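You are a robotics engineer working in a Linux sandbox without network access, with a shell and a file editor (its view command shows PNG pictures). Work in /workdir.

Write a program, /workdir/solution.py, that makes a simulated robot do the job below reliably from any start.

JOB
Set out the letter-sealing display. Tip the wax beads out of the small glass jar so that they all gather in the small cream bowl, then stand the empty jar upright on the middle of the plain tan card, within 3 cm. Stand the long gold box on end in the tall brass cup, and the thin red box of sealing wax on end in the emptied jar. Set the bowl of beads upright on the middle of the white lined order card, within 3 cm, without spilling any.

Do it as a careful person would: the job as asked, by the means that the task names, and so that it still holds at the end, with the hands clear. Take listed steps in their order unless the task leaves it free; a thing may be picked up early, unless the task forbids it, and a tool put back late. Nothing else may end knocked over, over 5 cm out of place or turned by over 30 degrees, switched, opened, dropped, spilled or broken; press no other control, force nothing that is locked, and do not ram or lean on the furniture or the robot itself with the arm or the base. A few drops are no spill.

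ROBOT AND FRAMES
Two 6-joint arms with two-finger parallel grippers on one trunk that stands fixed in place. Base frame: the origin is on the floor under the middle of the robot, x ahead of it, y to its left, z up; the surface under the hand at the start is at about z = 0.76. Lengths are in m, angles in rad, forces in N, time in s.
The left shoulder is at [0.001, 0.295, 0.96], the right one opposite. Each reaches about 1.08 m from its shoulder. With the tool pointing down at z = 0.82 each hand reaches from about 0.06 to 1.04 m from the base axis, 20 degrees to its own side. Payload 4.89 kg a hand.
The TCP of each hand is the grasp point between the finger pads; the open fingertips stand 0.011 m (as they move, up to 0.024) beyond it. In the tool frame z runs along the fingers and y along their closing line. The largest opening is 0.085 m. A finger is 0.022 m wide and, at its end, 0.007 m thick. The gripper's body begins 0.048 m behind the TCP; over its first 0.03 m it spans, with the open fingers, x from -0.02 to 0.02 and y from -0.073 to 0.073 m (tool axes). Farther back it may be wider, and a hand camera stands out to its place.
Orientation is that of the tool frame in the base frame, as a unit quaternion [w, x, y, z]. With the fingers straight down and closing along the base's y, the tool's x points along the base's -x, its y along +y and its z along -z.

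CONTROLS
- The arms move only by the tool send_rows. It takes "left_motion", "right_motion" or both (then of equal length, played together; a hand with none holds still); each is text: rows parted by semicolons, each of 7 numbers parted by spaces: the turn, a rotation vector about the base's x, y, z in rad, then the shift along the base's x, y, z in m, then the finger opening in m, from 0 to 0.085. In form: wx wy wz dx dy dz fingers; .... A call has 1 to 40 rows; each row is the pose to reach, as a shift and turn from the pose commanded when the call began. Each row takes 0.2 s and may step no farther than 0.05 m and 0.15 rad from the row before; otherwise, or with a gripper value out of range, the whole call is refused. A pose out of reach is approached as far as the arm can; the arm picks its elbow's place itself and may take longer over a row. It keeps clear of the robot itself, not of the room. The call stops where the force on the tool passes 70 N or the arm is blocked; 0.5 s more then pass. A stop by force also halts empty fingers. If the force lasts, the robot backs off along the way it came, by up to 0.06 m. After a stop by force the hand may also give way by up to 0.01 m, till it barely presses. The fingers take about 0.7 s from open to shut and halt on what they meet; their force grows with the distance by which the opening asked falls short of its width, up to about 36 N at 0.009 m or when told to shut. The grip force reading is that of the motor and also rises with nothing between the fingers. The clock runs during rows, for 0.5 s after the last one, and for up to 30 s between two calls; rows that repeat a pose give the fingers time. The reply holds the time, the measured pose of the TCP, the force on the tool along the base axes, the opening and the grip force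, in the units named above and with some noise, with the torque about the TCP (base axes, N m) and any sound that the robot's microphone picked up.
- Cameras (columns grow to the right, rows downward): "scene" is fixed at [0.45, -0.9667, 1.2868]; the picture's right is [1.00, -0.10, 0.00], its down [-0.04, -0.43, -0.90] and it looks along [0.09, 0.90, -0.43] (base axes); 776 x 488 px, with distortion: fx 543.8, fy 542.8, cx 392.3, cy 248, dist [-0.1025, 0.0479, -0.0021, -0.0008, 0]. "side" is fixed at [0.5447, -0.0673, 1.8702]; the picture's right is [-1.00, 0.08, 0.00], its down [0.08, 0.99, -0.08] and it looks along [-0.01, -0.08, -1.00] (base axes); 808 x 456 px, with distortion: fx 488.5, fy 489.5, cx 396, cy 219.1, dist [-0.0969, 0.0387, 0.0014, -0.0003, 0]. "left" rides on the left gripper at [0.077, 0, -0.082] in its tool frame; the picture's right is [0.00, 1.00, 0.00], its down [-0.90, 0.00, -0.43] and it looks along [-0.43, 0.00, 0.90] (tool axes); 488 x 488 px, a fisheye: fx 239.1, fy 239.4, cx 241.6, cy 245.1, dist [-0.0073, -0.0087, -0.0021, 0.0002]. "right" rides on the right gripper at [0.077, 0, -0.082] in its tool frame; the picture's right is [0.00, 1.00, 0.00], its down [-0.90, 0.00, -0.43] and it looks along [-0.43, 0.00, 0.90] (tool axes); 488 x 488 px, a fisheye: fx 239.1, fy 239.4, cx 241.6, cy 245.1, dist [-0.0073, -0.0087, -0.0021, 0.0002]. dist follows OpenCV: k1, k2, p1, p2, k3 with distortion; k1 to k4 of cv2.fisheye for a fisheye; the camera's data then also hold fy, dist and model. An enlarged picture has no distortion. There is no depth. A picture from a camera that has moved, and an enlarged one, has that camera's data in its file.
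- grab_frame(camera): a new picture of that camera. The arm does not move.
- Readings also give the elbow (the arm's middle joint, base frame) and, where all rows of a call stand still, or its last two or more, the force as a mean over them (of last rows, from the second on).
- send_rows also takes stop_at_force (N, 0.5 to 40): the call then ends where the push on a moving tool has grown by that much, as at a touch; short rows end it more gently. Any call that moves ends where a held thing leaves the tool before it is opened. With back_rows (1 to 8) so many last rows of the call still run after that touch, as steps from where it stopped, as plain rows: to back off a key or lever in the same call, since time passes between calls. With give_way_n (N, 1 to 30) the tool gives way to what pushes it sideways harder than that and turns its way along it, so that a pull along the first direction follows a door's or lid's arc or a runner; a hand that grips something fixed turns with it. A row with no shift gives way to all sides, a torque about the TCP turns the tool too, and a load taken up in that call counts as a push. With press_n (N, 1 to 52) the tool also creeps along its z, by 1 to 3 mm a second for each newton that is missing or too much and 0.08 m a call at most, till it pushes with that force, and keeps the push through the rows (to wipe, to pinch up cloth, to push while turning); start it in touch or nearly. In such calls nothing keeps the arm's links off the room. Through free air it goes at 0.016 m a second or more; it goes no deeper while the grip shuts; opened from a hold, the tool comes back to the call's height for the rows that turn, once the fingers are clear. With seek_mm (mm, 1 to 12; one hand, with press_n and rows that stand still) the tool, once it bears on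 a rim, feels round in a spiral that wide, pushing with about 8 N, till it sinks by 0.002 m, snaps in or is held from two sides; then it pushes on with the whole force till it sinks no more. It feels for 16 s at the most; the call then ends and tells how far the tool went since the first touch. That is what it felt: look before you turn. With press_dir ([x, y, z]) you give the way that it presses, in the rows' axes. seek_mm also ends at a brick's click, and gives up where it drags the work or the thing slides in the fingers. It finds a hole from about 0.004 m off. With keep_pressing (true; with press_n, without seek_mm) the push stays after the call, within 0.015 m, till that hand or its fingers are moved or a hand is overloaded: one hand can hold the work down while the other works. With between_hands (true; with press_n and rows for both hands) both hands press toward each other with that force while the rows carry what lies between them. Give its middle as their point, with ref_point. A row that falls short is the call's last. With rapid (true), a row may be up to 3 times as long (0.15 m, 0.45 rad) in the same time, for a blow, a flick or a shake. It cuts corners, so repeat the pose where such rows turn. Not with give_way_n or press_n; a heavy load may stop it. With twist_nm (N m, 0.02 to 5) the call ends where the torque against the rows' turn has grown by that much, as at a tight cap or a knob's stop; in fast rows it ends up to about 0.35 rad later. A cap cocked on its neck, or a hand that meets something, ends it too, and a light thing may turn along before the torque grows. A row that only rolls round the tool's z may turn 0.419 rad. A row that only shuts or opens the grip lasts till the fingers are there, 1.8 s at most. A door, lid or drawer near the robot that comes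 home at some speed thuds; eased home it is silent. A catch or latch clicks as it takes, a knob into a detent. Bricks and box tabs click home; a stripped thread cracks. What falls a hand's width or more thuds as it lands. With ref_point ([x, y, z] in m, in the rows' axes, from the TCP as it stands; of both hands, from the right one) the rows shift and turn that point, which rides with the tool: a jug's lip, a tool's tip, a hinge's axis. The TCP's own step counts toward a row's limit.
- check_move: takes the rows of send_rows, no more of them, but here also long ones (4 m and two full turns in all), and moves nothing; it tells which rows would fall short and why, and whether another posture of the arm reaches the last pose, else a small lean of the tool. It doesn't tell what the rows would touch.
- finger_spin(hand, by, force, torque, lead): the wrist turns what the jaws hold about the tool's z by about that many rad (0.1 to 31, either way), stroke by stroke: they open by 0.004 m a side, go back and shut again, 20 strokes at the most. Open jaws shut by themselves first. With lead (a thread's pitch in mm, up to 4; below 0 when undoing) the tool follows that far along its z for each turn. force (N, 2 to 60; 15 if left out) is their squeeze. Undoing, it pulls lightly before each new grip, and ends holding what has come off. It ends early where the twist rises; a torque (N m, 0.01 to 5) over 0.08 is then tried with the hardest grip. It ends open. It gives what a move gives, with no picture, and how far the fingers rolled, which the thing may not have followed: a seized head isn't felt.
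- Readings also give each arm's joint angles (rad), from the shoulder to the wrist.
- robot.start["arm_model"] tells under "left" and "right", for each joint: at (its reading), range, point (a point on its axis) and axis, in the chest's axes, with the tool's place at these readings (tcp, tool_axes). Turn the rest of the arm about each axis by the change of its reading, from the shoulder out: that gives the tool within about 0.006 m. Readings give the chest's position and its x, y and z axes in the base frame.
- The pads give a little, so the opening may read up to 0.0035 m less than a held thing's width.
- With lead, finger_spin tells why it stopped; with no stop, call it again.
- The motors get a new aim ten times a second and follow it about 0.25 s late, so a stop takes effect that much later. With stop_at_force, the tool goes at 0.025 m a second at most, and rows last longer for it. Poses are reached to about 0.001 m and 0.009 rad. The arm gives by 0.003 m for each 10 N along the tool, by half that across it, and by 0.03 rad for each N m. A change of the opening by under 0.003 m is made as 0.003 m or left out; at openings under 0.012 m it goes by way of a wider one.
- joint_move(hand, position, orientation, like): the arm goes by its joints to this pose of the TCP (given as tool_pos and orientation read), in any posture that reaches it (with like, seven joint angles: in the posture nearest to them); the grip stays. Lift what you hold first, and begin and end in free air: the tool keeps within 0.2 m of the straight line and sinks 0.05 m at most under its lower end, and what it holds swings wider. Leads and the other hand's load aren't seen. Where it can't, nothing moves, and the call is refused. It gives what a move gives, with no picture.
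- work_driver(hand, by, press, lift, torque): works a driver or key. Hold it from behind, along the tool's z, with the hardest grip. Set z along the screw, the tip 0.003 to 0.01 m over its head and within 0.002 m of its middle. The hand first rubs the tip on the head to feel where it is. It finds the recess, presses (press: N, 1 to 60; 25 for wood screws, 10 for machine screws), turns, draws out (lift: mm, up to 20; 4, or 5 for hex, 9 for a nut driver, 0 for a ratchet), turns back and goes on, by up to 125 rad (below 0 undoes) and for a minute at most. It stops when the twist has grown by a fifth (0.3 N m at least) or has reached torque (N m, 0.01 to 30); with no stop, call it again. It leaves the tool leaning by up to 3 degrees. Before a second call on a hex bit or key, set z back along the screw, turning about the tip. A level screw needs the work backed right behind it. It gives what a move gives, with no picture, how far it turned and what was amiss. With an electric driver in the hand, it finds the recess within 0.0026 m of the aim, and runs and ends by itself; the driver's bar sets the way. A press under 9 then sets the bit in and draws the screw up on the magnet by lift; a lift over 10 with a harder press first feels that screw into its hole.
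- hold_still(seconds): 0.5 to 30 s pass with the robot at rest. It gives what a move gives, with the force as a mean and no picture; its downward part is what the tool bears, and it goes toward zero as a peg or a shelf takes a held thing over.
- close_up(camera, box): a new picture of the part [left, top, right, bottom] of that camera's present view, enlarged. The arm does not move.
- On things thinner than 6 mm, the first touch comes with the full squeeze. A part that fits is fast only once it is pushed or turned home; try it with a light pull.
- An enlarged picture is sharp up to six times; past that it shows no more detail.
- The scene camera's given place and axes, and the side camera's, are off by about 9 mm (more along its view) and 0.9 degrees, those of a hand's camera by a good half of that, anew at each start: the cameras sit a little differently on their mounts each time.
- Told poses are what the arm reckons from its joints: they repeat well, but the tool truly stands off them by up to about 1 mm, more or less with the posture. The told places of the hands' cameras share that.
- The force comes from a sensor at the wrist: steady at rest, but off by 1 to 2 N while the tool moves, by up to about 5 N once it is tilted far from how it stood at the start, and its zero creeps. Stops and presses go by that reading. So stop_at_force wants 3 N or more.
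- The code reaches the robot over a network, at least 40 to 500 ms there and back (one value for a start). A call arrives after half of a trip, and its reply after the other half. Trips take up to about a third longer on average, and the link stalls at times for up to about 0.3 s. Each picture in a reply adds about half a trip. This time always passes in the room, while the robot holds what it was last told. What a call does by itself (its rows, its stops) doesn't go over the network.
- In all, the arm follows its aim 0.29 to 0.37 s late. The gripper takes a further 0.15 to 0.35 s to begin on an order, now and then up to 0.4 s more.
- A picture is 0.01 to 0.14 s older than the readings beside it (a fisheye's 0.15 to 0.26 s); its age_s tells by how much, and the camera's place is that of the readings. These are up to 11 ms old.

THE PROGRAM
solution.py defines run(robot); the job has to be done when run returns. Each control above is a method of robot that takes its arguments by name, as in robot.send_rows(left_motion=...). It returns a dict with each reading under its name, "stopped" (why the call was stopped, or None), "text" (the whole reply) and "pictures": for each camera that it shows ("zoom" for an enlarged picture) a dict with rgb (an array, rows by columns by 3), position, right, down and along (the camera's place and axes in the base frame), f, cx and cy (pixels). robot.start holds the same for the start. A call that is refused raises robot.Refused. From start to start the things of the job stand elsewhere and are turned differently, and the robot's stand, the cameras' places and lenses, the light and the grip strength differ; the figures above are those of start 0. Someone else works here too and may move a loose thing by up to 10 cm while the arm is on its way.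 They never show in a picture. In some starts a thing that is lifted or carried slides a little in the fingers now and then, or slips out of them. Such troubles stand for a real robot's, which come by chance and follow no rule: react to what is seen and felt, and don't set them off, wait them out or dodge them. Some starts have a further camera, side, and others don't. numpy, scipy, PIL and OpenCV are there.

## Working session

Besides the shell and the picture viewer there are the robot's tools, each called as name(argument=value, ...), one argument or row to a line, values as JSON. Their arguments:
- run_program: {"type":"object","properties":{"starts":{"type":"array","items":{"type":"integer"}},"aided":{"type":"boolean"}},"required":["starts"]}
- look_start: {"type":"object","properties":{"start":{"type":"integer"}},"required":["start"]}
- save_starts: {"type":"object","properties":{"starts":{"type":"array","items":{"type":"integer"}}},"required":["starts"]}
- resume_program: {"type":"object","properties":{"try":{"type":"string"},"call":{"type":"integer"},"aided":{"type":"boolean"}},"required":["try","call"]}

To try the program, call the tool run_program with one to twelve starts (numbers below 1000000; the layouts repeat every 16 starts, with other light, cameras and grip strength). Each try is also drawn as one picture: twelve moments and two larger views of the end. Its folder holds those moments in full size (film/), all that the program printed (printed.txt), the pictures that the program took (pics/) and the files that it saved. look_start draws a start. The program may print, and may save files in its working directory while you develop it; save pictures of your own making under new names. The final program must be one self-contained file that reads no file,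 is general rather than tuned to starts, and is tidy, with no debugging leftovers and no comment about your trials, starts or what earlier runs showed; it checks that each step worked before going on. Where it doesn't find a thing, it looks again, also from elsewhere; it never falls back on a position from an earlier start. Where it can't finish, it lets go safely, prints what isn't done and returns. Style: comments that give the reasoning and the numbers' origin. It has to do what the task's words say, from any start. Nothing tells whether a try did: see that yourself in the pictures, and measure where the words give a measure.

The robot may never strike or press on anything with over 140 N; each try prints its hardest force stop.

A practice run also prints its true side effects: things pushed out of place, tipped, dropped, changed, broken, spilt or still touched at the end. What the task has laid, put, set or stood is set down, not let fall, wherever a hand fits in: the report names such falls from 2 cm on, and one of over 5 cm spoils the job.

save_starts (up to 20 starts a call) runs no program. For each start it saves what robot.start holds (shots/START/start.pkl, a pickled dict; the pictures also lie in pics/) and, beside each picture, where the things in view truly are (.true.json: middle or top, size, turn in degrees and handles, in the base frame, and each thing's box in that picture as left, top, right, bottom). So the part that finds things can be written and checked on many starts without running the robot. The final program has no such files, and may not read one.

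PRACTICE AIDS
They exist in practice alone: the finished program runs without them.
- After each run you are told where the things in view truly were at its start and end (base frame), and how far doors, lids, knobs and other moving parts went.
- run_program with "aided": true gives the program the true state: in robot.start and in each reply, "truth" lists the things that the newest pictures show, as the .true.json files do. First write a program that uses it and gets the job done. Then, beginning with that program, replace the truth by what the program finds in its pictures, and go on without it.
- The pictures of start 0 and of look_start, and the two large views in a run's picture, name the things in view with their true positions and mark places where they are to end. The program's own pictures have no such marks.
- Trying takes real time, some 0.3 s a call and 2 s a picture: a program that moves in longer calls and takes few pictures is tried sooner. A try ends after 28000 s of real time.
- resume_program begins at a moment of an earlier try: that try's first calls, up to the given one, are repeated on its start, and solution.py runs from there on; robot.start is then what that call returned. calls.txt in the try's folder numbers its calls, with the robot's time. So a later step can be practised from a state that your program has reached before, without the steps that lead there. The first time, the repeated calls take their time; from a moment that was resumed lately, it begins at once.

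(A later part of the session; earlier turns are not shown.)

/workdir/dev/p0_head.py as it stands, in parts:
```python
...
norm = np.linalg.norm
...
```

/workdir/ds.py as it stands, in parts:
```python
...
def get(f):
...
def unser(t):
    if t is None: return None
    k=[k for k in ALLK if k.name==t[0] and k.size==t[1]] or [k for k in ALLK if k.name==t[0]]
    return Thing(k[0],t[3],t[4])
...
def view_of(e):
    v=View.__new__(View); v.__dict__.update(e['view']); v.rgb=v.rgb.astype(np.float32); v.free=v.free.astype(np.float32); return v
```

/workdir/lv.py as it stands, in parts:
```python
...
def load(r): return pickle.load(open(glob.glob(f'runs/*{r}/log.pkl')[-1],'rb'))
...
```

```bash
cd /workdir && sed -n 300,600p dev/p5_job.py; cat dev/dbg.py build.py ds.py
```

```text
        return arm

    def carry(self, arm, target, choose, hover):
        """Bring the load to its target in legs of some 12 cm, with a look at both after each.

        choose(space) gives the cost and heading of the best way to end; hover(heading) is where that begins.
        Returns that heading, and whether the target was seen from there.
        """
        heading, path = None, []
        for _ in range(12):
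            load = arm.load
            moved = self.spot(self.check_load(arm), target)
            # A slide of 13 mm leaves half of the bite; just off the table, a fresh grasp is soon had.
            if load.kind.round and arm.load.apart(arm.grip.load) > 0.013 and (
                    arm.load.carried(*arm.pose).apart(self.things[self.held]) < 0.03):
                self.lost.add(self.held)
                raise Trouble(f"the {self.held} has slid in the fingers")
            if heading is None or max(moved or 0, 2 * arm.load.apart(load)) > 0.01:
                (cost, heading), path = choose(self.space(arm, target)), []
                #DBG
                note("aim", target, cost, np.degrees(heading))
                #END
                if cost == np.inf:
                    raise Trouble(f"there is no room at the {target}")
            p, R = hover(heading)
            if norm(p - arm.p) < 0.008 and norm(turn_of(R @ arm.R.T)) < 0.1:
                arm.go([(p, R)], speed=0.03, spin=0.2)
                return heading, moved is not None
            path = path or self.space(arm).route((p, R))
            legs = np.ceil(sum(norm(b[0] - a[0]) for a, b in zip(path, path[1:])) / 0.12 + 0.01)
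            count = int(np.ceil(len(path) / legs))
            arm.go(path[:count], speed=0.1, spin=0.45)
            arm.trail, path = [], path[count:]
        raise Trouble(f"the {self.held} didn't get to the {target}")

    def lower(self, arm, p, R, beyond):
        """Sink to a pose and up to `beyond` past it, till the load is felt to touch; returns the height left."""
        if not arm.follow([(p + 0.006 * UP, R)], speed=0.02, stop_at_force=4):
            arm.follow([(p - beyond * UP, R)], speed=0.005, stop_at_force=3)
        #DBG
        note("down", arm.p[2] - p[2], arm.read("wrist_force"), arm.read("wrist_torque"))
        note("low", None, arm.load.carried(*arm.pose), arm.look())
        #END
        if not arm.holding():
            raise Trouble(f"the {self.held} slipped out of the fingers")
        return arm.p[2] - p[2]

    def let_go(self, arm):
        grip, thing, shut = arm.grip, arm.load.carried(*arm.pose), arm.opening
        self.place(self.held, thing.grounded() if thing.kind.round else thing)
        self.held = arm.grip = arm.load = None
        # Fingers that fall short of their opening have jammed inside a rim, and would lift the vessel with them.
        for _ in range(3):
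            if arm.fingers(grip.release) > grip.release - 0.0009:
                break
            #DBG
            note("JAM", arm.width)
            #END
            arm.fingers(shut)
            arm.follow([(arm.p + 0.004 * UP, arm.R)], speed=0.02)
        else:
            arm.fingers(grip.width + 0.002)
        #DBG
        note("released", arm.width, grip.release)
        #END
        arm.follow(grip.way_out(*arm.pose)[1:], speed=0.04)
        arm.trail = []

    def put_back(self, arm):
        """Set the load down where it was taken from; with no way there, straight down."""
        name, origin = self.held, self.things[self.held]
        self.check_load(arm)
        p, R = origin.tool_pose(arm.load)
        try:
            arm.go(self.space(arm).route((p + (0.022 if origin.kind.round else 0.09) * UP, R)), speed=0.1, spin=0.45)
        except Trouble:
            p, R = arm.p - (arm.load.carried(*arm.pose).balls(0.02, 0)[:, 2].min() - TABLE) * UP, arm.R
        self.lower(arm, p, R, 0.006)
        self.let_go(arm)
        self.lost.add(name)

    def shift(self, name, grasp, neighbour):
        """Move a box a little aside."""
        arm = self.take(name, grasp)
        (p, R), shift = arm.pose, self.best_shift(arm, self.things[neighbour])
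        #DBG
        note("shift", shift)
        #END
        arm.go([(p + 0.004 * UP, R)], speed=0.02)
        arm.follow([(p + shift + 0.004 * UP, R)], speed=0.02, stop_at_force=4)
        arm.follow([(arm.p - 0.008 * UP, R)], speed=0.005, stop_at_force=3)
        self.let_go(arm)
        if self.spot(arm.look(), name) is None:
            self.lost.add(name)
            raise Trouble(f"the {name} isn't where it was put")

    def fetch(self, name, target):
        """Take a thing and lift it; beside a box, first make room for an open finger (14 mm and 5 mm of play)."""
        def plan():
            later = self.to_stand(name, target) if self.poured else self.to_pour
            return self.best_grasp(name, grips(self.things[name].kind), later)

        if name in ENDS:
            other, = set(ENDS) - {name}
            if self.things[name].gap(self.things[other].balls(0.01, 0)[:, :3]).min() < 0.019:
                self.shift(other, self.any_grasp(other), name)
            # A grasp costs about 4 more where the fingers have no play at all; then the box is first drawn out.
            if plan()[0] > self.any_grasp(name)[0] + 5.5:
                self.shift(name, self.any_grasp(name), other)
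        arm = self.take(name, plan())
        self.check_load(arm)
        # A vessel only has to clear the table; a box has to come out from between its neighbours.
        p, R = arm.pose
        rises = [0.055 * UP, 0.09 * UP - 0.03 * R[:, 2]] if name in ENDS else [0.022 * UP]
        arm.go([(p + rise, R) for rise in rises], speed=0.05)
        arm.trail = []
        return arm

    def pour(self, arm):
        way = lambda heading, first, last: pouring(arm.load, self.things["bowl"], heading, np.linspace(first, last, 13))
        heading, _ = self.carry(arm, "bowl", lambda space: self.best_pour(space, arm.load, arm.pose),
                                lambda heading: way(heading, 0, 0)[0])
        # At 45 degrees nothing runs out yet, and the camera looks straight down on the bowl.
        arm.go(way(heading, 0, 45), speed=0.06, spin=0.3)
        moved = self.spot(self.check_load(arm), "bowl")
        if moved is None or moved > 0.01:
            raise Trouble("the bowl isn't under the jar")
        arm.go(way(heading, 45, 125), speed=0.03, spin=0.1)
        arm.play([arm.pose] * 5)
        arm.go(way(heading, 125, 0), speed=0.08, spin=0.45)
        arm.trail = []
        self.poured = True

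    def put(self, arm, name, target):
        """Stand the load on or in its target, let go and draw back."""
        grip, is_box = arm.grip, name in ENDS

        def choose(space):
            return self.best_stand(space, grip, arm.load, self.things[target], arm.pose)

        def hover(heading):
            p, R = standing(arm.load, self.things[target], heading)
            return p + (self.things[target].kind.height + 0.015 if is_box else 0.022) * UP, R

        heading, seen = self.carry(arm, target, choose, hover)
        # The load may hide a card, which is checked afterwards; but no box goes down on a guess.
        if is_box and not seen:
            raise Trouble(f"the {target} isn't under the {name}")
        p, R, hang = sinking(arm.load, self.things[target], heading, grip.release)
        #DBG
        note("hang", hang)
        #END
        # Fingers that meet the rim a little early leave the box a short way to settle; a rim under the box does not.
        if self.lower(arm, p, R, 0.0 if hang > 0.002 else 0.004 if is_box else 0.012) + hang > 0.02:
            raise Trouble(f"the {name} didn't go down far enough")
        self.let_go(arm)
        if is_box:
            self.boxed.add(name)

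    def missing(self, view, vessel, other):
        """Which of the two a view doesn't show in place: a vessel, or else the box in it or the card under it."""
        if self.spot(view, vessel) is None:
            return vessel
        if other in ENDS:
            score, _ = find([ENDS[other]], [view], self.things[vessel].top, 0.03)
            #DBG
            note("end", other, None, view, score=score)
            #END
            return other if score < 0.4 else None
        #DBG
        note("beads", vessel, beads(self.things[vessel], view))
        #END
        if vessel == "jar" and not self.contents(vessel) and beads(self.things[vessel], view) > 0.008:
            self.poured = False
        return other if self.spot(view, other) is None else None

    def verify(self, name, target):
        """See from above that a step has come out right; what one view doesn't show, two more may."""
        vessel, other = (target, name) if name in ENDS else (name, target)
        views = []
        for _ in range(3):
            views.append(self.watch(self.things[vessel].top, views))
            missing = self.missing(views[-1], vessel, other)
            if missing is None:
                return
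        self.boxed.discard(missing)
        self.lost.add(missing)

    # ---- the whole

    def undone(self):
        """The steps that are still to do; a vessel counts as placed within 2 of the 3 cm allowed."""
        def done(name, target):
            if name in ENDS:
                return name in self.boxed
            return (self.poured and name != self.held and not self.lost & {name, target}
                    and norm(self.things[name].top[:2] - self.things[target].top[:2]) < 0.02)
        return [(name, target) for name, target in STEPS.items() if not done(name, target)]

    def advance(self):
        """Do what comes next, from whatever state things are in; returns whether the job is seen to be done."""
        arm = next((arm for arm in self.arms if arm.load), None)
        if self.relief is None:
            self.survey()
        elif arm and (self.lost or self.held != self.undone()[0][0]):
            self.put_back(arm)
        elif self.lost:
            self.seek(min(self.lost))
        elif self.undone():
            name, target = self.undone()[0]
            arm = arm or self.fetch(name, target)
            if not self.poured:
                self.pour(arm)
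            self.put(arm, name, target)
            self.verify(name, target)
        else:
            # Someone may have moved a thing since it was set out.
            for name in ("gold box", "red box", "jar"):
                self.verify(name, STEPS[name])
            return not self.undone() and not self.lost
        return False

    def recover(self):
        """After a mishap, get the hands back into free air and note what has to be looked for."""
        for arm in self.arms:
            if arm.load:
                #DBG
                note("mishap", self.held, arm.load.carried(*arm.pose), arm.look())
                note("width", arm.width, arm.read("grip_force"), arm.p)
                #END
                name = self.held
                arm.fingers(arm.opening)
                self.stops += 1
                if not arm.holding():
                    self.let_go(arm)
                    self.place(name, self.things[name].grounded())
                    self.lost.add(name)
                elif self.stops > 1:
                    self.lost.add(STEPS[name] if self.poured else "bowl")
            arm.back_out()

    def attempt(self, action, *arguments):
        try:
            return action(*arguments)
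        except Trouble as trouble:
            print("Mishap:", trouble)
            self.mishaps[str(trouble)] += 1
            #DBG
            note("TROUBLE", trouble)
            #END
            self.recover()
            return False


def run(robot):
    job = Job(robot)
    # A job without mishaps takes 6 rounds; each mishap takes 2 to 4 more. One that keeps coming back ends it.
    for _ in range(40):
        done = job.attempt(job.advance)
        if done or max(job.mishaps.values(), default=0) >= 4:
            break
    for arm in job.arms:
        if arm.load:
            job.attempt(job.put_back, arm)
        job.attempt(job.park, arm)
    if not done:
        left = ([] if job.poured else ["beads to bowl"]) + [f"{name} to {target}" for name, target in job.undone()]
        print("Not done:", ", ".join(left + [f"finding the {name}" for name in sorted(job.lost)]) or "the last check")


# DEV ONLY
import pickle, time
np.set_printoptions(precision=4, suppress=True, linewidth=170)
TRUE = {'jar':'wax bead jar','bowl':'small bowl','cup':'brass cup','tan card':'kraft card','order card':'order card','gold box':'gold sticker box','red box':'sealing wax box'}
KNAME = {'glass jar':'jar','cream bowl':'bowl','brass cup':'cup'}
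LOG, TRUTH, STATE = [], {}, {'n': 0, 't': 0}
def middle(t):
    return t.top - t.axes[:, 2] * (t.kind.height - 0.004 if t.kind is CUP else t.kind.height / 2)
def off(t):
    T = TRUTH.get(TRUE[KNAME.get(t.kind.name, t.kind.name)])
    if not T: return ''
    return ' err[%.1f %.1f %.1f] tilt %s' % (*(1000 * (middle(t) - T.get('centre', T.get('top')))), T.get('tilt'))
def ser(t):
    if t is None: return None
    return (t.kind.name, t.kind.size, t.kind.height, t.top, t.axes, 0)
def say(*a):
    open('log.txt', 'a').write('#%d t%.0f ' % (STATE['n'], STATE['t']) + ' '.join(str(x) for x in a) + '\n')
def note(what, *a, score=None, **kw):
    if what in ('found', 'spot', 'held', 'low', 'seek', 'mishap', 'zoom', 'end'):
        name, t = a[:2]
        extra = '' if score is None else ' s%.2f' % score
        if what == 'held':
            extra += '/%.0f d%.1f turn %.1f' % (np.degrees(np.arccos(t.axes[2, 2].clip(-1, 1))), 1000 * norm(middle(t) - middle(a[3])), np.degrees(norm(turn_of(t.axes @ a[3].axes.T))))
        if what == 'zoom': say('zoom', extra, 'panel %.2f' % (1000 * (kw['panel'] or 0)))
        else: say(what, name or t.kind.name, ('NONE' if t is None else '%s' % middle(t) + off(t)) + extra)
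        if len(a) > 2:
            v = a[2]
            LOG.append(dict(what=what, name=name, n=STATE['n'], thing=ser(t), prior=ser(a[3]) if len(a) > 3 else None, truth=dict(TRUTH), score=score, **kw,
                            view={k: (x.astype(np.uint8) if k in ('rgb', 'free') else x) for k, x in v.__dict__.items()}))
    elif what == 'grasp':
        name, cost, arm, grip, thing = a
        if arm is None: return say('grasp', name, 'INF')
        p, R = grip.poses(thing)[-1]
        say('grasp', name, 'cost %.2f' % cost, arm.side, 'head %.0f lean %.0f open %.3f' % (np.degrees(np.arctan2(thing.axes[1, 0], thing.axes[0, 0])), np.degrees(np.arccos(-R[2, 2])), grip.opening), p)
    else:
        say(what, *[('%.4f' % x if isinstance(x, float) else x) for x in a])
class Spy:
    def __init__(self, robot): self.r = robot; self.start = robot.start; self.Refused = robot.Refused
    def __getattr__(self, k):
        def call(**kw):
            out = getattr(self.r, k)(**kw)
            STATE['n'] += 1; STATE['t'] = out.get('time', STATE['t'])
            for t in out.get('truth', []): TRUTH[t['name']] = t
            if out.get('stopped'): say('STOP', k, out['stopped'][:75])
            for line in out.get('text', '').splitlines():
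                if 'sound' in line.lower() or 'heard' in line.lower(): say('SOUND', line)
            return out
        return call
_run = run
def run(robot):
    try: _run(Spy(robot))
    finally:
        say('end'); pickle.dump(LOG, open('log.pkl', 'wb'))
import re,sys
s=''.join(open(f'dev/{f}.py').read() for f in ['p0_head','p2_view','p3_find','p1_arm','p4_plan','p5_job'])
if 'final' in sys.argv: s=re.sub(r' *#DBG\n.*?#END\n','',s,flags=re.S)
else: s+=open('dev/dbg.py').read()
open('solution.py','w').write(s); compile(s,'solution.py','exec'); print(s.count('\n'),'lines')
import pickle,glob,os,time,sys
for f in ['p0_head','p2_view','p3_find','p1_arm','p4_plan','p5_job','dbg']: exec(compile(open(f'dev/{f}.py').read(),f,'exec'))
from mont import mont
def say(*a): pass
FS=sorted(glob.glob('runs/00[45]*/survey.pkl'))
def cam_in_tool(st,side):
    c,R=camera_pose(st['pictures'][side]); T=Rotation.from_quat(np.roll(st[side+'_orientation'],-1)).as_matrix()
    return T.T@(c-st[side+'_tool_pos']),T.T@R
def get(f):
    d=pickle.load(open(f,'rb')); vs=[]; c=f.replace('survey.pkl','mounts.pkl')
    ms=pickle.load(open(c,'rb')) if os.path.exists(c) else {}
    for side in('right','left'):
        v=[View(p,cam_in_tool(d['start'],side),ms.get(side,np.zeros(6)),OPEN) for p in d[side]]
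        if side not in ms: ms[side]=calibrate(v)
        vs+=v
    pickle.dump(ms,open(c,'wb'))
    return vs,d['truth']
ALLK=[JAR,BOWL,CUP,TAN_CARD,ORDER_CARD]+GOLD_BOX+RED_BOX
def unser(t):
    if t is None: return None
    k=[k for k in ALLK if k.name==t[0] and k.size==t[1]] or [k for k in ALLK if k.name==t[0]]
    return Thing(k[0],t[3],t[4])
class Fake:
    def __init__(s,start): s.start=start
def job_of(f):
    c=f.replace('survey.pkl','job2.pkl'); d=pickle.load(open(f,'rb')); j=Job(Fake(d['start'])); j.poured=False
    if not os.path.exists(c):
        vs=get(f)[0]; th={n:find(k,vs)[1] for n,k in KINDS.items()}; r=Relief.__new__(Relief)
        pickle.dump(({n:ser(t) for n,t in th.items()},r.sweep(vs)),open(c,'wb'))
    th,(layer,sure)=pickle.load(open(c,'rb')); j.relief=Relief.__new__(Relief); j.relief.layer,j.relief.sure=layer,sure
    j.things={n:unser(t) for n,t in th.items()}; j.relief.leave_out(j.things.values())
    return j
def view_of(e):
    v=View.__new__(View); v.__dict__.update(e['view']); v.rgb=v.rgb.astype(np.float32); v.free=v.free.astype(np.float32); return v
```

```bash
cd /workdir && cp -r dev bak/05 && ls runs | tail -30 && cat runs/020_start100/log.txt | sed -n 1,200p | cut -c1-170 | grep -n -A60 "grasp gold" | head -110; cat lv.py lv2.py
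```

```text
013_start6
013_start8
014_start11
014_start12
014_start14
014_start15
014_start5
014_start9
015_start14
016_start14
017_start100
017_start103
017_start106
017_start110
017_start96
017_start97
017_start98
017_start99
018_start100
019_start100
020_start100
020_start112
020_start117
020_start118
020_start120
020_start121
020_start123
020_start124
020_start125
020_start127
49:#122 t261 grasp gold box cost 6.05 right head -2 lean 29 open 0.042 [0.7722 0.1347 0.7984]
50-#127 t279 spot gold box [0.8172 0.133  0.7755] err[0.2 -0.0 0.5] tilt 0 s1.00
51-#127 t279 spot cup [ 0.9757 -0.0281  0.764 ] err[1.7 -1.1 0.0] tilt None s1.00
52-#127 t279 spot red box [0.8299 0.2023 0.7829] err[-0.1 0.3 -0.1] tilt 0 s1.00
53-#130 t283 spot gold box [0.8171 0.1327 0.7755] err[0.1 -0.3 0.5] tilt 0 s1.00
54-#130 t283 spot cup [0.8039 0.1006 0.764 ] err[-170.1 127.6 0.0] tilt None s0.00
55-#130 t283 spot red box [0.8296 0.202  0.7829] err[-0.4 0.0 -0.1] tilt 0 s1.00
56-#132 t289 width 0.0373 29.5
57-#135 t290 zoom  s1.70 panel 37.07
58-#135 t290 held gold box [0.8175 0.1341 0.776 ] err[0.5 1.1 -0.0] tilt 0/0 d0.7 turn 0.2
59-#139 t297 zoom  s-1.00 panel 37.07
60-#139 t297 held gold box [0.803  0.1347 0.8917] err[29.0 -1.3 40.7] tilt 64/0 d0.0 turn 0.0
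61-#139 t297 spot cup [ 0.9756 -0.028   0.764 ] err[1.6 -1.0 0.0] tilt None s1.00
62-#139 t297 aim cup 2.1137 180.0000
63-#143 t303 zoom  s-1.00 panel 37.07
64-#143 t303 held gold box [0.8664 0.0542 0.9799] err[0.4 -41.8 28.9] tilt 78/38 d0.0 turn 0.0
65-#143 t303 spot cup [ 0.9748 -0.0265  0.764 ] err[0.8 0.5 0.0] tilt None s1.00
66-#147 t309 zoom  s-1.00 panel 37.07
67-#147 t309 held gold box [0.9171 0.0043 0.985 ] err[-32.9 -37.7 -5.0] tilt 118/70 d0.0 turn 0.0
68-#147 t309 spot cup [ 0.975  -0.0257  0.764 ] err[1.0 1.3 0.0] tilt None s1.00
69-#151 t315 zoom  s-1.00 panel 37.07
70-#151 t315 held gold box [ 0.9805 -0.0231  0.9271] err[-41.5 -0.1 -27.9] tilt 154/90 d0.0 turn 0.0
71-#151 t315 spot cup [ 0.976  -0.0258  0.764 ] err[2.0 1.2 -46.0] tilt 0 s1.00
72-#152 t317 hang 0.0152
73-#153 t323 STOP send_rows stopped in row 25 (right hand): the force on the tool changed by as much as
74-#153 t323 down 0.0159 [ 0.7  2.  -0.4] [0.06 0.26 0.11]
75-#155 t324 low gold box [ 0.9808 -0.024   0.8452] err[-42.2 -0.0 -30.8] tilt 157
76-#155 t324 TROUBLE the gold box didn't go down far enough
77-#157 t326 mishap gold box [ 0.9808 -0.024   0.8452] err[-42.2 -0.0 -30.8] tilt 157
78-#157 t326 width 0.0373 26.2 [ 0.9579 -0.0242  0.8884]
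79-#162 t332 zoom  s-1.00 panel 37.07
80-#162 t332 held gold box [ 0.9805 -0.0271  0.9265] err[-42.5 -0.1 -29.5] tilt 155/89 d0.0 turn 0.0
81-#162 t332 spot cup [ 0.9759 -0.0257  0.764 ] err[1.9 1.3 -46.0] tilt 0 s1.00
82-#162 t332 aim cup 1.8429 180.0000
83-#163 t334 hang 0.0152
84-#164 t340 STOP send_rows stopped in row 25 (right hand): the force on the tool changed by as much as
85-#164 t340 down 0.0158 [1.9 2.8 1.7] [0.06 0.12 0.22]
86-#166 t341 low gold box [ 0.9812 -0.0274  0.845 ] err[-41.8 -0.4 -29.0] tilt 156
87-#166 t341 TROUBLE the gold box didn't go down far enough
88-#168 t342 mishap gold box [ 0.9812 -0.0274  0.845 ] err[-41.8 -0.4 -29.0] tilt 156
89-#168 t342 width 0.0373 25.6 [ 0.9585 -0.0274  0.8883]
90-#173 t348 zoom  s-1.00 panel 37.07
91-#173 t348 held gold box [ 0.9797 -0.0264  0.9254] err[-42.3 0.6 -28.6] tilt 155/89 d0.0 turn 0.0
92-#175 t360 STOP send_rows stopped in row 6 (right hand): the force on the tool changed by as much as 
93-#175 t360 down 0.0786 [0.6 0.6 1.7] [-0.09  0.08 -0.06]
94-#177 t361 low gold box [0.8173 0.1318 0.8545] err[27.3 -1.2 42.5] tilt 63
95-#178 t363 released 0.0432 0.0430
96-#182 t371 seek cup [ 0.9745 -0.0276  0.764 ] err[0.5 -0.6 -46.0] tilt 0 s0.78
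97-#185 t375 seek cup [ 0.9745 -0.0276  0.764 ] err[0.5 -0.6 -46.0] tilt 0 s0.78
98-#188 t379 seek gold box [0.7747 0.1322 0.7755] err[-1.3 -2.8 -28.5] tilt 41 s0.50
99-#191 t385 seek gold box [0.7749 0.1322 0.7755] err[-1.1 -2.8 -28.5] tilt 41 s0.50
100-#194 t390 seek gold box [0.7749 0.1322 0.7755] err[-1.1 -2.8 -28.5] tilt 41 s0.50
101-#197 t396 seek gold box [0.7749 0.1322 0.7755] err[-1.1 -2.8 -28.5] tilt 41 s0.50
102-#200 t403 seek gold box [0.7748 0.1322 0.7755] err[-1.2 -2.8 -28.5] tilt 41 s0.50
103-#204 t419 seek gold box [0.7748 0.1322 0.7755] err[-1.2 -2.8 -28.5] tilt 41 s0.50
104-#208 t431 seek gold box [0.7748 0.1322 0.7755] err[-1.2 -2.8 -28.5] tilt 41 s0.48
105-#211 t439 seek gold box [0.7748 0.1322 0.7755] err[-1.2 -2.8 -28.5] tilt 41 s0.48
106-#214 t447 seek gold box [0.7748 0.1322 0.7755] err[-1.2 -2.8 -28.5] tilt 41 s0.48
107-#217 t457 seek gold box [0.7748 0.1322 0.7755] err[-1.2 -2.8 -28.5] tilt 41 s0.48
108-#220 t464 seek gold box [0.7748 0.1322 0.7755] err[-1.2 -2.8 -28.5] tilt 41 s0.48
109-#223 t472 seek gold box [0.7748 0.1322 0.7755] err[-1.2 -2.8 -28.5] tilt 41 s0.48
from ds import *
def draw(e,size=400,mask=True):
    v=view_of(e); im=v.rgb[...,::-1].copy()
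    if mask: im*=(.65+.35*v.free[...,None])
    k=size/488; im=cv2.resize(im.astype(np.uint8),(size,size),interpolation=cv2.INTER_CUBIC)
    for key,col in(('prior',(255,0,255)),('thing',(0,255,0))):
        t=unser(e[key])
        if t is not None:
            for u in v.pixel(t.world(t.kind.outline)): 
                u=((u+.5)*k-.5); 
                if 0<=u[0]<size-1 and 0<=u[1]<size-1: im[int(u[1]+.5),int(u[0]+.5)]=col
    return im
def load(r): return pickle.load(open(glob.glob(f'runs/*{r}/log.pkl')[-1],'rb'))
if __name__=='__main__':
    L=load(sys.argv[1]); sel=eval(sys.argv[2]) if len(sys.argv)>2 else None; size=int(sys.argv[3]) if len(sys.argv)>3 else 350
    seen=set(); E=[]
    for e in L:
        if (sel is None or e['n'] in sel) and (e['n'] not in seen or sel is not None and len(sel)<7): E.append(e); seen.add(e['n'])
    cv2.imwrite('v/a.png',mont([draw(e,size) for e in E],1760//size,['%d %s'%(e['n'],e['what']) for e in E]))
from lv import *
# python lv2.py size run:n[:what],... 
size=int(sys.argv[1]); ims=[]; labs=[]; C={}
for a in sys.argv[2:]:
    r,ns,*w=a.split(':'); L=C.setdefault(r,None) or load(r); C[r]=L
    for n in map(int,ns.split(',')):
        e=[e for e in L if e['n']==n and (not w or e['what']==w[0])][0]; ims.append(draw(e,size)); labs.append('%s %d %s'%(r[-7:],n,e['what']))
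cv2.imwrite('v/a.png',mont(ims,min(len(ims),1760//size),labs))
```

```bash
cd /workdir && python lv2.py 440 020_start100:135,139,143,147,151,162,173:zoom 020_start100:139:held
```

```text
(no output)
```

View /workdir/v/a.png

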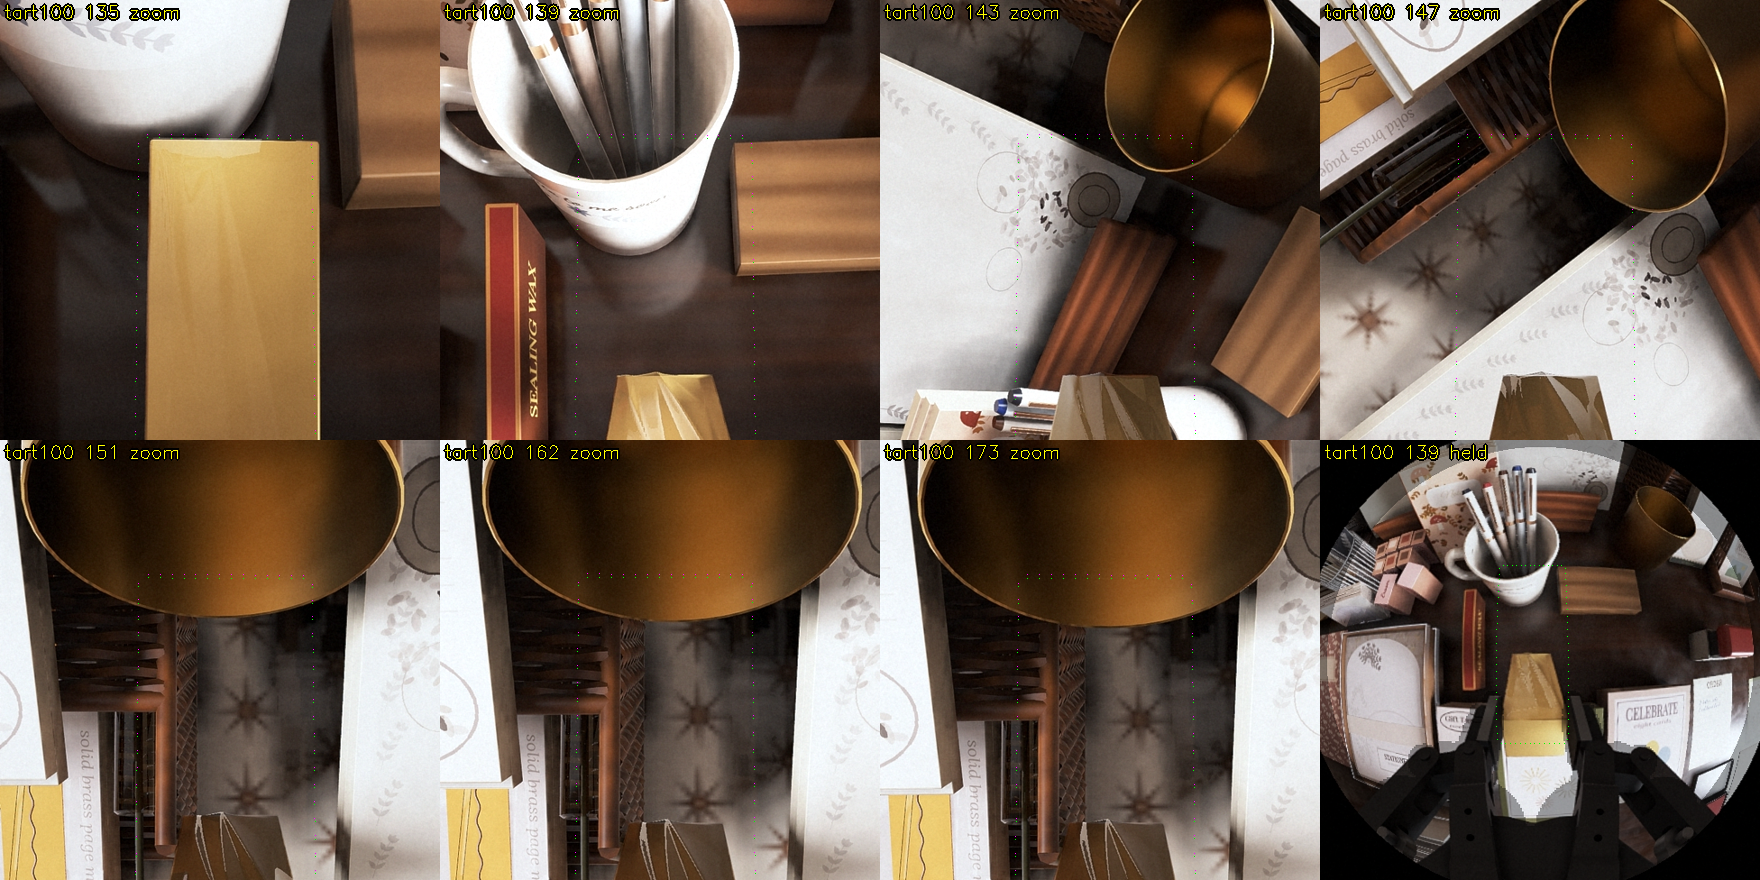

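```bash
cd /workdir && cat > t27.py <<'E'
import glob,re
for f in sorted(glob.glob('runs/01[2-9]*/log.txt')+glob.glob('runs/02*/log.txt')):
    rows=[]
    for l in open(f):
        m=re.match(r'#(\d+) t\d+ held (gold box|red box) .*err\[(.*)\] tilt (\S+)/(\d+) d(\S+) turn (\S+)',l)
        if m and (float(m[7])>3 or max(abs(float(x)) for x in m[3].split())>4): rows.append('#%s %s err[%s] %s/%s d%s turn %s'%(m[1],m[2][:3],m[3],m[4],m[5],m[6],m[7]))
        if 'left the tool' in l: rows.append(l.strip()[:12]+' LEFT')
    if rows: print(f[5:-8],*rows,sep='\n   ')
E
python t27.py
```

```text
013_start0
   #122 gol err[-1.1 -0.6 -0.2] 4/4 d2.3 turn 3.4
   #130 gol err[8.6 -13.0 -11.6] 57/56 d21.5 turn 2.2
   #134 gol err[-0.7 0.8 -1.1] 80/81 d17.6 turn 3.3
013_start13
   #155 gol err[2.9 1.3 -2.7] 54/53 d4.3 turn 3.3
   #159 gol err[-0.6 -0.7 -0.7] 78/79 d3.9 turn 4.2
013_start6
   #137 gol err[-1.2 -0.5 0.0] 57/58 d4.8 turn 6.4
   #213 t368 ST LEFT
   #213 t368 TR LEFT
013_start8
   #157 gol err[2.7 2.0 -2.4] 67/65 d4.6 turn 3.2
   #161 gol err[-1.8 0.1 1.0] 83/84 d5.3 turn 4.3
014_start11
   #161 red err[-0.7 0.9 -0.8] 12/13 d25.9 turn 12.2
014_start12
   #147 gol err[2.5 1.1 -3.5] 70/67 d4.6 turn 4.4
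014_start15
   #135 gol err[3.0 1.8 -3.9] 70/68 d5.6 turn 3.1
   #204 t384 ST LEFT
   #204 t384 TR LEFT
014_start9
   #171 red err[-4.2 0.7 4.7] 0/0 d2.4 turn 0.1
   #175 red err[-4.8 1.0 4.6] 0/0 d0.1 turn 0.3
   #179 red err[-2.1 -0.9 5.8] 32/32 d0.1 turn 0.1
   #183 red err[0.3 -2.6 5.2] 64/65 d0.1 turn 0.4
017_start103
   #145 gol err[3.0 1.1 -1.7] 70/67 d3.5 turn 4.3
017_start110
   #143 gol err[2.3 -1.7 4.3] 90/88 d3.2 turn 2.2
017_start96
   #135 gol err[2.0 0.5 -2.3] 70/67 d4.9 turn 3.8
   #139 gol err[-1.1 0.5 1.1] 90/89 d4.7 turn 3.5
017_start97
   #154 gol err[1.1 0.9 1.7] 91/90 d3.7 turn 3.2
   #188 red err[-1.0 0.7 0.4] 71/72 d2.8 turn 4.1
017_start98
   #147 gol err[2.4 2.5 -2.0] 72/70 d2.4 turn 4.6
017_start99
   #131 gol err[0.7 -1.2 1.0] 55/56 d3.7 turn 4.4
   #135 gol err[-0.3 -0.5 4.5] 94/93 d3.2 turn 1.2
020_start100
   #139 gol err[29.0 -1.3 40.7] 64/0 d0.0 turn 0.0
   #143 gol err[0.4 -41.8 28.9] 78/38 d0.0 turn 0.0
   #147 gol err[-32.9 -37.7 -5.0] 118/70 d0.0 turn 0.0
   #151 gol err[-41.5 -0.1 -27.9] 154/90 d0.0 turn 0.0
   #162 gol err[-42.5 -0.1 -29.5] 155/89 d0.0 turn 0.0
   #173 gol err[-42.3 0.6 -28.6] 155/89 d0.0 turn 0.0
020_start117
   #148 gol err[3.4 1.3 -3.4] 69/66 d4.8 turn 3.1
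   #195 red err[1.6 -0.4 4.1] 90/91 d0.0 turn 0.2
   #244 red err[-7.3 -0.5 -22.4] 25/6 d10.7 turn 5.6
   #248 red err[3.9 1.3 -0.8] 25/11 d24.4 turn 5.4
   #252 red err[2.4 3.1 1.0] 43/42 d1.1 turn 6.9
   #260 red err[1.6 1.4 4.1] 76/80 d0.2 turn 0.2
   #267 red err[1.6 1.4 4.1] 76/80 d0.0 turn 0.0
   #274 red err[1.6 1.3 4.2] 76/81 d0.1 turn 0.1
020_start118
   #135 gol err[0.5 1.1 0.2] 90/88 d1.4 turn 3.7
020_start120
   #179 red err[-1.5 -0.2 0.2] 39/38 d2.5 turn 3.6
020_start121
   #151 gol err[-3.2 -0.0 1.0] 90/90 d5.3 turn 3.3
020_start124
   #147 gol err[2.8 1.4 -2.1] 69/67 d3.5 turn 3.2
   #151 gol err[-0.1 1.5 2.0] 89/89 d5.1 turn 3.4
   #177 red err[-0.3 -0.7 1.1] 0/2 d1.0 turn 3.5
020_start125
   #145 gol err[1.8 1.8 -1.9] 70/67 d2.3 turn 3.4
```

```bash
cd /workdir && grep -n "" runs/020_start117/log.txt | sed -n '/grasp red/,$p' | cut -d: -f2- | cut -c1-130 | head -70
```

```text
#107 t247 grasp red box cost 2.60 left head -179 lean 12 open 0.022 [0.8159 0.2733 0.8142]
#111 t255 spot red box [0.8132 0.2733 0.783 ] err[1.2 1.3 0.0] tilt 0 s1.00
#111 t255 spot gold box [0.8185 0.2342 0.7755] err[1.5 1.2 0.5] tilt 0 s1.00
#114 t259 spot red box [0.8137 0.2734 0.783 ] err[1.7 1.4 0.0] tilt 0 s1.00
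#114 t259 spot gold box [0.8187 0.2341 0.7755] err[1.7 1.1 0.5] tilt 0 s1.00
#116 t266 width 0.0139 21.1
#116 t266 shift [-0.0457  0.0203  0.    ]
#119 t273 STOP send_rows stopped in row 5 (left hand): the force on the tool changed by as much as w
#120 t275 released 0.0190 0.0190
#123 t281 spot red box [0.7677 0.2934 0.7855] err[0.7 1.4 2.5] tilt 0 s1.00
#123 t281 grasp gold box cost 5.65 right head -2 lean 29 open 0.052 [0.7747 0.2358 0.7984]
#128 t297 spot gold box [0.8166 0.2321 0.7755] err[-0.4 -0.9 0.5] tilt 0 s1.00
#128 t297 spot cup [0.9737 0.0715 0.764 ] err[-0.3 -1.5 0.0] tilt None s1.00
#128 t297 spot red box [0.7665 0.2908 0.7855] err[-0.5 -1.2 2.5] tilt 0 s1.00
#131 t301 spot gold box [0.8164 0.232  0.7755] err[-0.6 -1.0 0.5] tilt 0 s1.00
#131 t301 spot cup [0.8988 0.1691 0.764 ] err[-75.2 96.1 0.0] tilt None s0.12
#131 t301 spot red box [0.766  0.2902 0.7855] err[-1.0 -1.8 2.5] tilt 0 s1.00
#133 t308 width 0.0377 21.0
#136 t309 zoom  s1.75 panel 37.24
#136 t309 held gold box [0.8167 0.2315 0.7749] err[-0.3 -0.5 -0.1] tilt 0/0 d1.9 turn 0.7
#140 t316 zoom  s1.47 panel 37.24
#140 t316 held gold box [0.8014 0.232  0.8918] err[-0.6 -1.0 -0.2] tilt 0/0 d0.4 turn 0.4
#140 t316 spot cup [0.9735 0.0713 0.764 ] err[-0.5 -1.7 0.0] tilt None s1.00
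#140 t316 aim cup 1.8716 192.0000
#144 t323 zoom  s0.94 panel 37.24
#144 t323 held gold box [0.8622 0.1588 0.978 ] err[-0.8 -0.2 -1.0] tilt 36/36 d0.4 turn 0.2
#144 t323 spot cup [0.9733 0.0723 0.764 ] err[-0.7 -0.7 0.0] tilt None s1.00
#148 t330 zoom  s1.78 panel 37.24
#148 t330 held gold box [0.9204 0.1073 0.9816] err[3.4 1.3 -3.4] tilt 69/66 d4.8 turn 3.1
#148 t330 spot cup [0.974  0.0726 0.764 ] err[-0.0 -0.4 0.0] tilt None s1.00
#152 t337 zoom  s1.31 panel 37.24
#152 t337 held gold box [0.9818 0.0748 0.9288] err[-0.2 -0.2 0.8] tilt 90/90 d4.5 turn 2.6
#152 t337 spot cup [0.9749 0.0727 0.764 ] err[0.9 -0.3 -46.0] tilt 0 s1.00
#153 t340 hang 0.0134
#155 t348 down 0.0000 [ 1.6 -1.6 -1.2] [ 0.04 -0.01  0.25]
#157 t350 low gold box [0.9798 0.0738 0.8274] err[0.8 -0.2 -0.6] tilt 91
#158 t352 released 0.0435 0.0430
#162 t364 spot cup [0.9737 0.0722 0.764 ] err[-0.3 -0.8 -46.0] tilt 0 s1.00
#162 t364 end gold box NONE s1.00
#162 t364 grasp red box cost 2.75 left head -179 lean 22 open 0.028 [0.8079 0.2909 0.8123]
#167 t380 spot red box [0.7675 0.2936 0.7855] err[0.5 1.6 2.5] tilt 0 s1.00
#170 t384 spot red box [0.7679 0.2938 0.7855] err[0.9 1.8 2.5] tilt 0 s1.00
#172 t390 width 0.0139 20.7
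#175 t392 zoom  s1.20 panel 9.45
#175 t392 held red box [0.7671 0.2941 0.7863] err[0.1 1.1 3.3] tilt 1/0 d0.2 turn 0.5
#179 t399 zoom  s1.36 panel 9.45
#179 t399 held red box [0.7785 0.2945 0.9035] err[0.5 1.5 3.5] tilt 0/0 d0.1 turn 0.2
#179 t399 spot jar [0.6825 0.3722 0.8025] err[182.5 189.2 -0.5] tilt 0 s0.00
#179 t399 aim jar 0.6658 264.0000
#183 t405 zoom  s1.47 panel 9.45
#183 t405 held red box [0.6972 0.2594 0.9818] err[2.2 0.4 2.8] tilt 28/28 d1.9 turn 0.0
#183 t405 spot jar [0.4991 0.1839 0.8025] err[-0.9 0.9 -0.5] tilt 0 s1.00
#187 t410 zoom  s1.26 panel 9.45
#187 t410 held red box [0.619  0.2303 0.9812] err[1.0 0.3 2.2] tilt 55/55 d2.0 turn 0.1
#187 t410 spot jar [0.4994 0.1852 0.8025] err[-0.6 2.2 -0.5] tilt 0 s1.00
#191 t416 zoom  s1.31 panel 9.45
#191 t416 held red box [0.5533 0.2082 0.9765] err[2.3 0.2 3.5] tilt 77/77 d2.0 turn 0.3
#191 t416 spot jar [0.5001 0.1856 0.8025] err[0.1 2.6 -0.5] tilt 0 s1.00
#195 t422 zoom  s1.38 panel 9.45
#195 t422 held red box [0.5026 0.1856 0.9211] err[1.6 -0.4 4.1] tilt 90/91 d0.0 turn 0.2
#195 t422 spot jar [0.5008 0.1875 0.8025] err[0.8 4.5 -0.5] tilt 0 s1.00
#196 t424 hang 0.0041
#197 t427 STOP send_rows stopped in row 7 (left hand): the force on the tool changed by as much as w
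#197 t427 down 0.0798 [ 1.6 -2.3  2.5] [-0.38  0.11  0.25]
#199 t428 low red box [0.4999 0.186  0.9019] err[0.9 -3.0 1.9] tilt 92
#199 t428 TROUBLE the red box didn't go down far enough
#201 t430 mishap red box [0.4999 0.186  0.9019] err[0.9 -3.0 1.9] tilt 92
#201 t430 width 0.0139 20.6 [0.4973 0.1593 0.9419]
#206 t436 zoom  s1.50 panel 9.45
#206 t436 held red box [0.5022 0.186  0.9217] err[1.2 -1.0 3.7] tilt 92/92 d1.3 turn 2.0
```

```bash
cd /workdir && cat > t28.py <<'E'
from lv import *
# error of the jar's place as each view gives it, along the view's level direction and across it
rows=[]
for f in sorted(glob.glob('runs/01[7]*/log.pkl')+glob.glob('runs/02*/log.pkl')):
    L=pickle.load(open(f,'rb')); out=[]
    for e in L:
        if e['what']=='spot' and e['name']=='jar' and e['score']>.6 and 'wax bead jar' in e['truth']:
            T=e['truth']['wax bead jar']; K=e['truth']['kraft card']
            c=np.array(T['centre']); k=np.array(K.get('centre',K.get('top')))
            if norm(c[:2]-k[:2])>.02: continue
            v=view_of(e); t=unser(e['thing']); s=t.top-v.eye; d=s[:2]/norm(s[:2]); err=1000*(t.top[:2]-c[:2])
            out.append('%d:%.2f/%.0f[%.1f %.1f]'%(e['n'],-s[2]/norm(s),1000*norm(s),err@d,d[0]*err[1]-d[1]*err[0])); z=(t.top[2],c[2]+.0425)
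    print(f[5:-8],'z %.4f %.4f'%z,*out[:9])
E
OMP_NUM_THREADS=1 python t28.py
```

```text
017_start100 z 0.8450 0.8455 108:1.00/172[0.1 0.9]
017_start103 z 0.8450 0.8455 104:1.00/168[-0.2 0.7] 179:0.66/280[-0.2 0.5] 183:0.74/192[0.0 0.2] 187:0.57/157[0.4 -0.2] 197:1.00/176[0.3 -0.1] 236:1.00/177[-0.2 0.2] 239:1.00/177[-0.2 0.2]
017_start106 z 0.8450 0.8455 108:1.00/175[0.1 0.8] 162:0.66/344[-1.6 0.4] 166:0.69/263[-0.7 0.1] 170:0.45/152[-0.5 -0.0] 180:1.00/174[0.1 -0.2] 219:1.00/175[0.5 0.6] 222:1.00/175[0.4 0.7]
017_start110 z 0.8450 0.8455 102:1.00/175[-0.3 1.7] 178:0.69/223[-1.2 0.2] 182:0.58/167[-0.5 -0.1] 192:1.00/174[0.2 -0.3] 234:1.00/174[-0.0 1.3] 237:1.00/174[-0.6 1.2]
017_start96 z 0.8450 0.8455 111:1.00/174[-1.0 1.1] 169:0.64/321[-1.1 1.8] 173:0.79/224[-0.5 1.7] 177:0.90/157[1.5 1.2] 181:0.55/148[1.1 -0.3] 191:1.00/175[-2.0 -0.8] 242:1.00/175[-1.7 -0.5] 245:1.00/175[-1.8 -0.1]
017_start97 z 0.8450 0.8455 108:1.00/175[0.5 0.4] 184:0.69/274[0.7 0.5] 188:0.77/180[1.3 0.6] 192:0.52/163[1.0 0.9] 202:1.00/175[-1.4 -0.2] 244:1.00/175[-1.4 0.6] 247:1.00/175[-1.4 0.6]
017_start98 z 0.8450 0.8455 105:1.00/167[-0.9 0.4] 181:0.64/276[0.6 -0.9] 185:0.73/175[1.7 -0.4] 189:0.52/139[1.4 0.9] 199:1.00/168[-0.4 -1.6] 238:1.00/168[0.8 0.8] 241:1.00/168[0.9 0.9]
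017_start99 z 0.8450 0.8455 111:1.00/175[-1.6 -0.1] 165:0.67/341[-1.1 1.2] 169:0.70/263[-1.2 0.8] 173:0.50/151[-0.8 0.6] 183:1.00/175[-0.5 -1.3] 222:1.00/176[-1.6 -0.5] 225:1.00/176[-1.7 -0.1]
020_start100 z 0.8450 0.8455 105:1.00/172[-0.1 0.8]
020_start112 z 0.8450 0.8455 105:1.00/173[0.3 -0.1] 163:0.64/319[-1.1 0.1] 167:0.79/221[-0.3 0.4] 171:0.89/153[-0.2 0.7] 175:0.54/145[-0.2 0.4] 185:1.00/174[-0.5 -0.1] 236:1.00/173[0.2 0.2] 239:1.00/173[0.2 0.2]
020_start117 z 0.8450 0.8455 107:1.00/182[0.8 -1.3] 183:0.77/336[0.9 -1.0] 187:0.82/263[1.5 -1.7] 191:0.79/205[2.3 -1.2] 195:0.47/160[4.5 -0.4] 206:0.48/160[4.6 -0.4] 252:0.70/289[1.2 -1.9] 256:0.70/189[3.5 -2.7] 260:0.41/131[5.4 -0.2]
020_start118 z 0.8450 0.8455 110:1.00/179[0.4 -0.2] 165:0.67/283[0.5 1.3] 169:0.72/216[-0.2 0.9] 173:0.64/164[-0.5 0.5] 183:1.00/166[-0.4 -1.3] 225:1.00/166[-0.6 -0.8] 228:1.00/166[-0.6 -0.8]
020_start120 z 0.8450 0.8455 104:1.00/177[0.5 0.0] 179:0.69/278[1.1 0.3] 183:0.76/187[0.5 1.3] 187:0.53/163[-0.5 1.5] 197:1.00/182[-0.9 1.2] 239:1.00/182[0.2 -0.7] 242:1.00/182[0.1 -0.4]
020_start121 z 0.8450 0.8455 105:1.00/178[0.5 0.5] 182:0.65/302[1.5 1.0] 186:0.70/227[0.7 1.1] 190:0.60/169[-0.2 1.5] 200:1.00/176[-0.1 1.8] 239:1.00/177[0.5 -0.6] 242:1.00/177[0.8 -0.0]
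020_start123 z 0.8450 0.8455 108:1.00/270[-0.5 0.3] 195:0.58/220[-0.4 0.2] 199:0.51/140[-0.1 0.2] 209:1.00/173[-0.3 -0.9] 251:1.00/173[-0.3 -0.2] 254:1.00/173[-0.2 -0.1]
020_start124 z 0.8450 0.8455 105:1.00/175[0.0 -1.0] 181:0.66/284[-0.2 1.2] 185:0.73/196[-0.1 0.1] 189:0.57/160[0.5 0.1] 199:1.00/176[0.0 0.5] 241:1.00/176[0.5 -0.7] 244:1.00/176[0.6 -0.5]
020_start125 z 0.8450 0.8455 104:1.00/172[0.1 0.3] 179:0.60/310[-0.0 0.5] 183:0.67/225[0.3 -0.5] 187:0.58/155[1.6 -0.2] 197:1.00/167[-0.9 -0.1] 201:0.39/343[1.7 0.6] 236:1.00/166[0.1 -0.0] 239:1.00/167[0.2 0.0]
020_start127 z 0.8450 0.8455 108:1.00/165[0.3 0.4] 167:0.66/336[2.2 -0.8] 171:0.71/249[2.7 -0.5] 175:0.50/145[4.2 0.8] 185:1.00/169[0.8 1.0] 228:1.00/166[-0.6 -0.6] 231:1.00/166[-0.9 -0.9]
```

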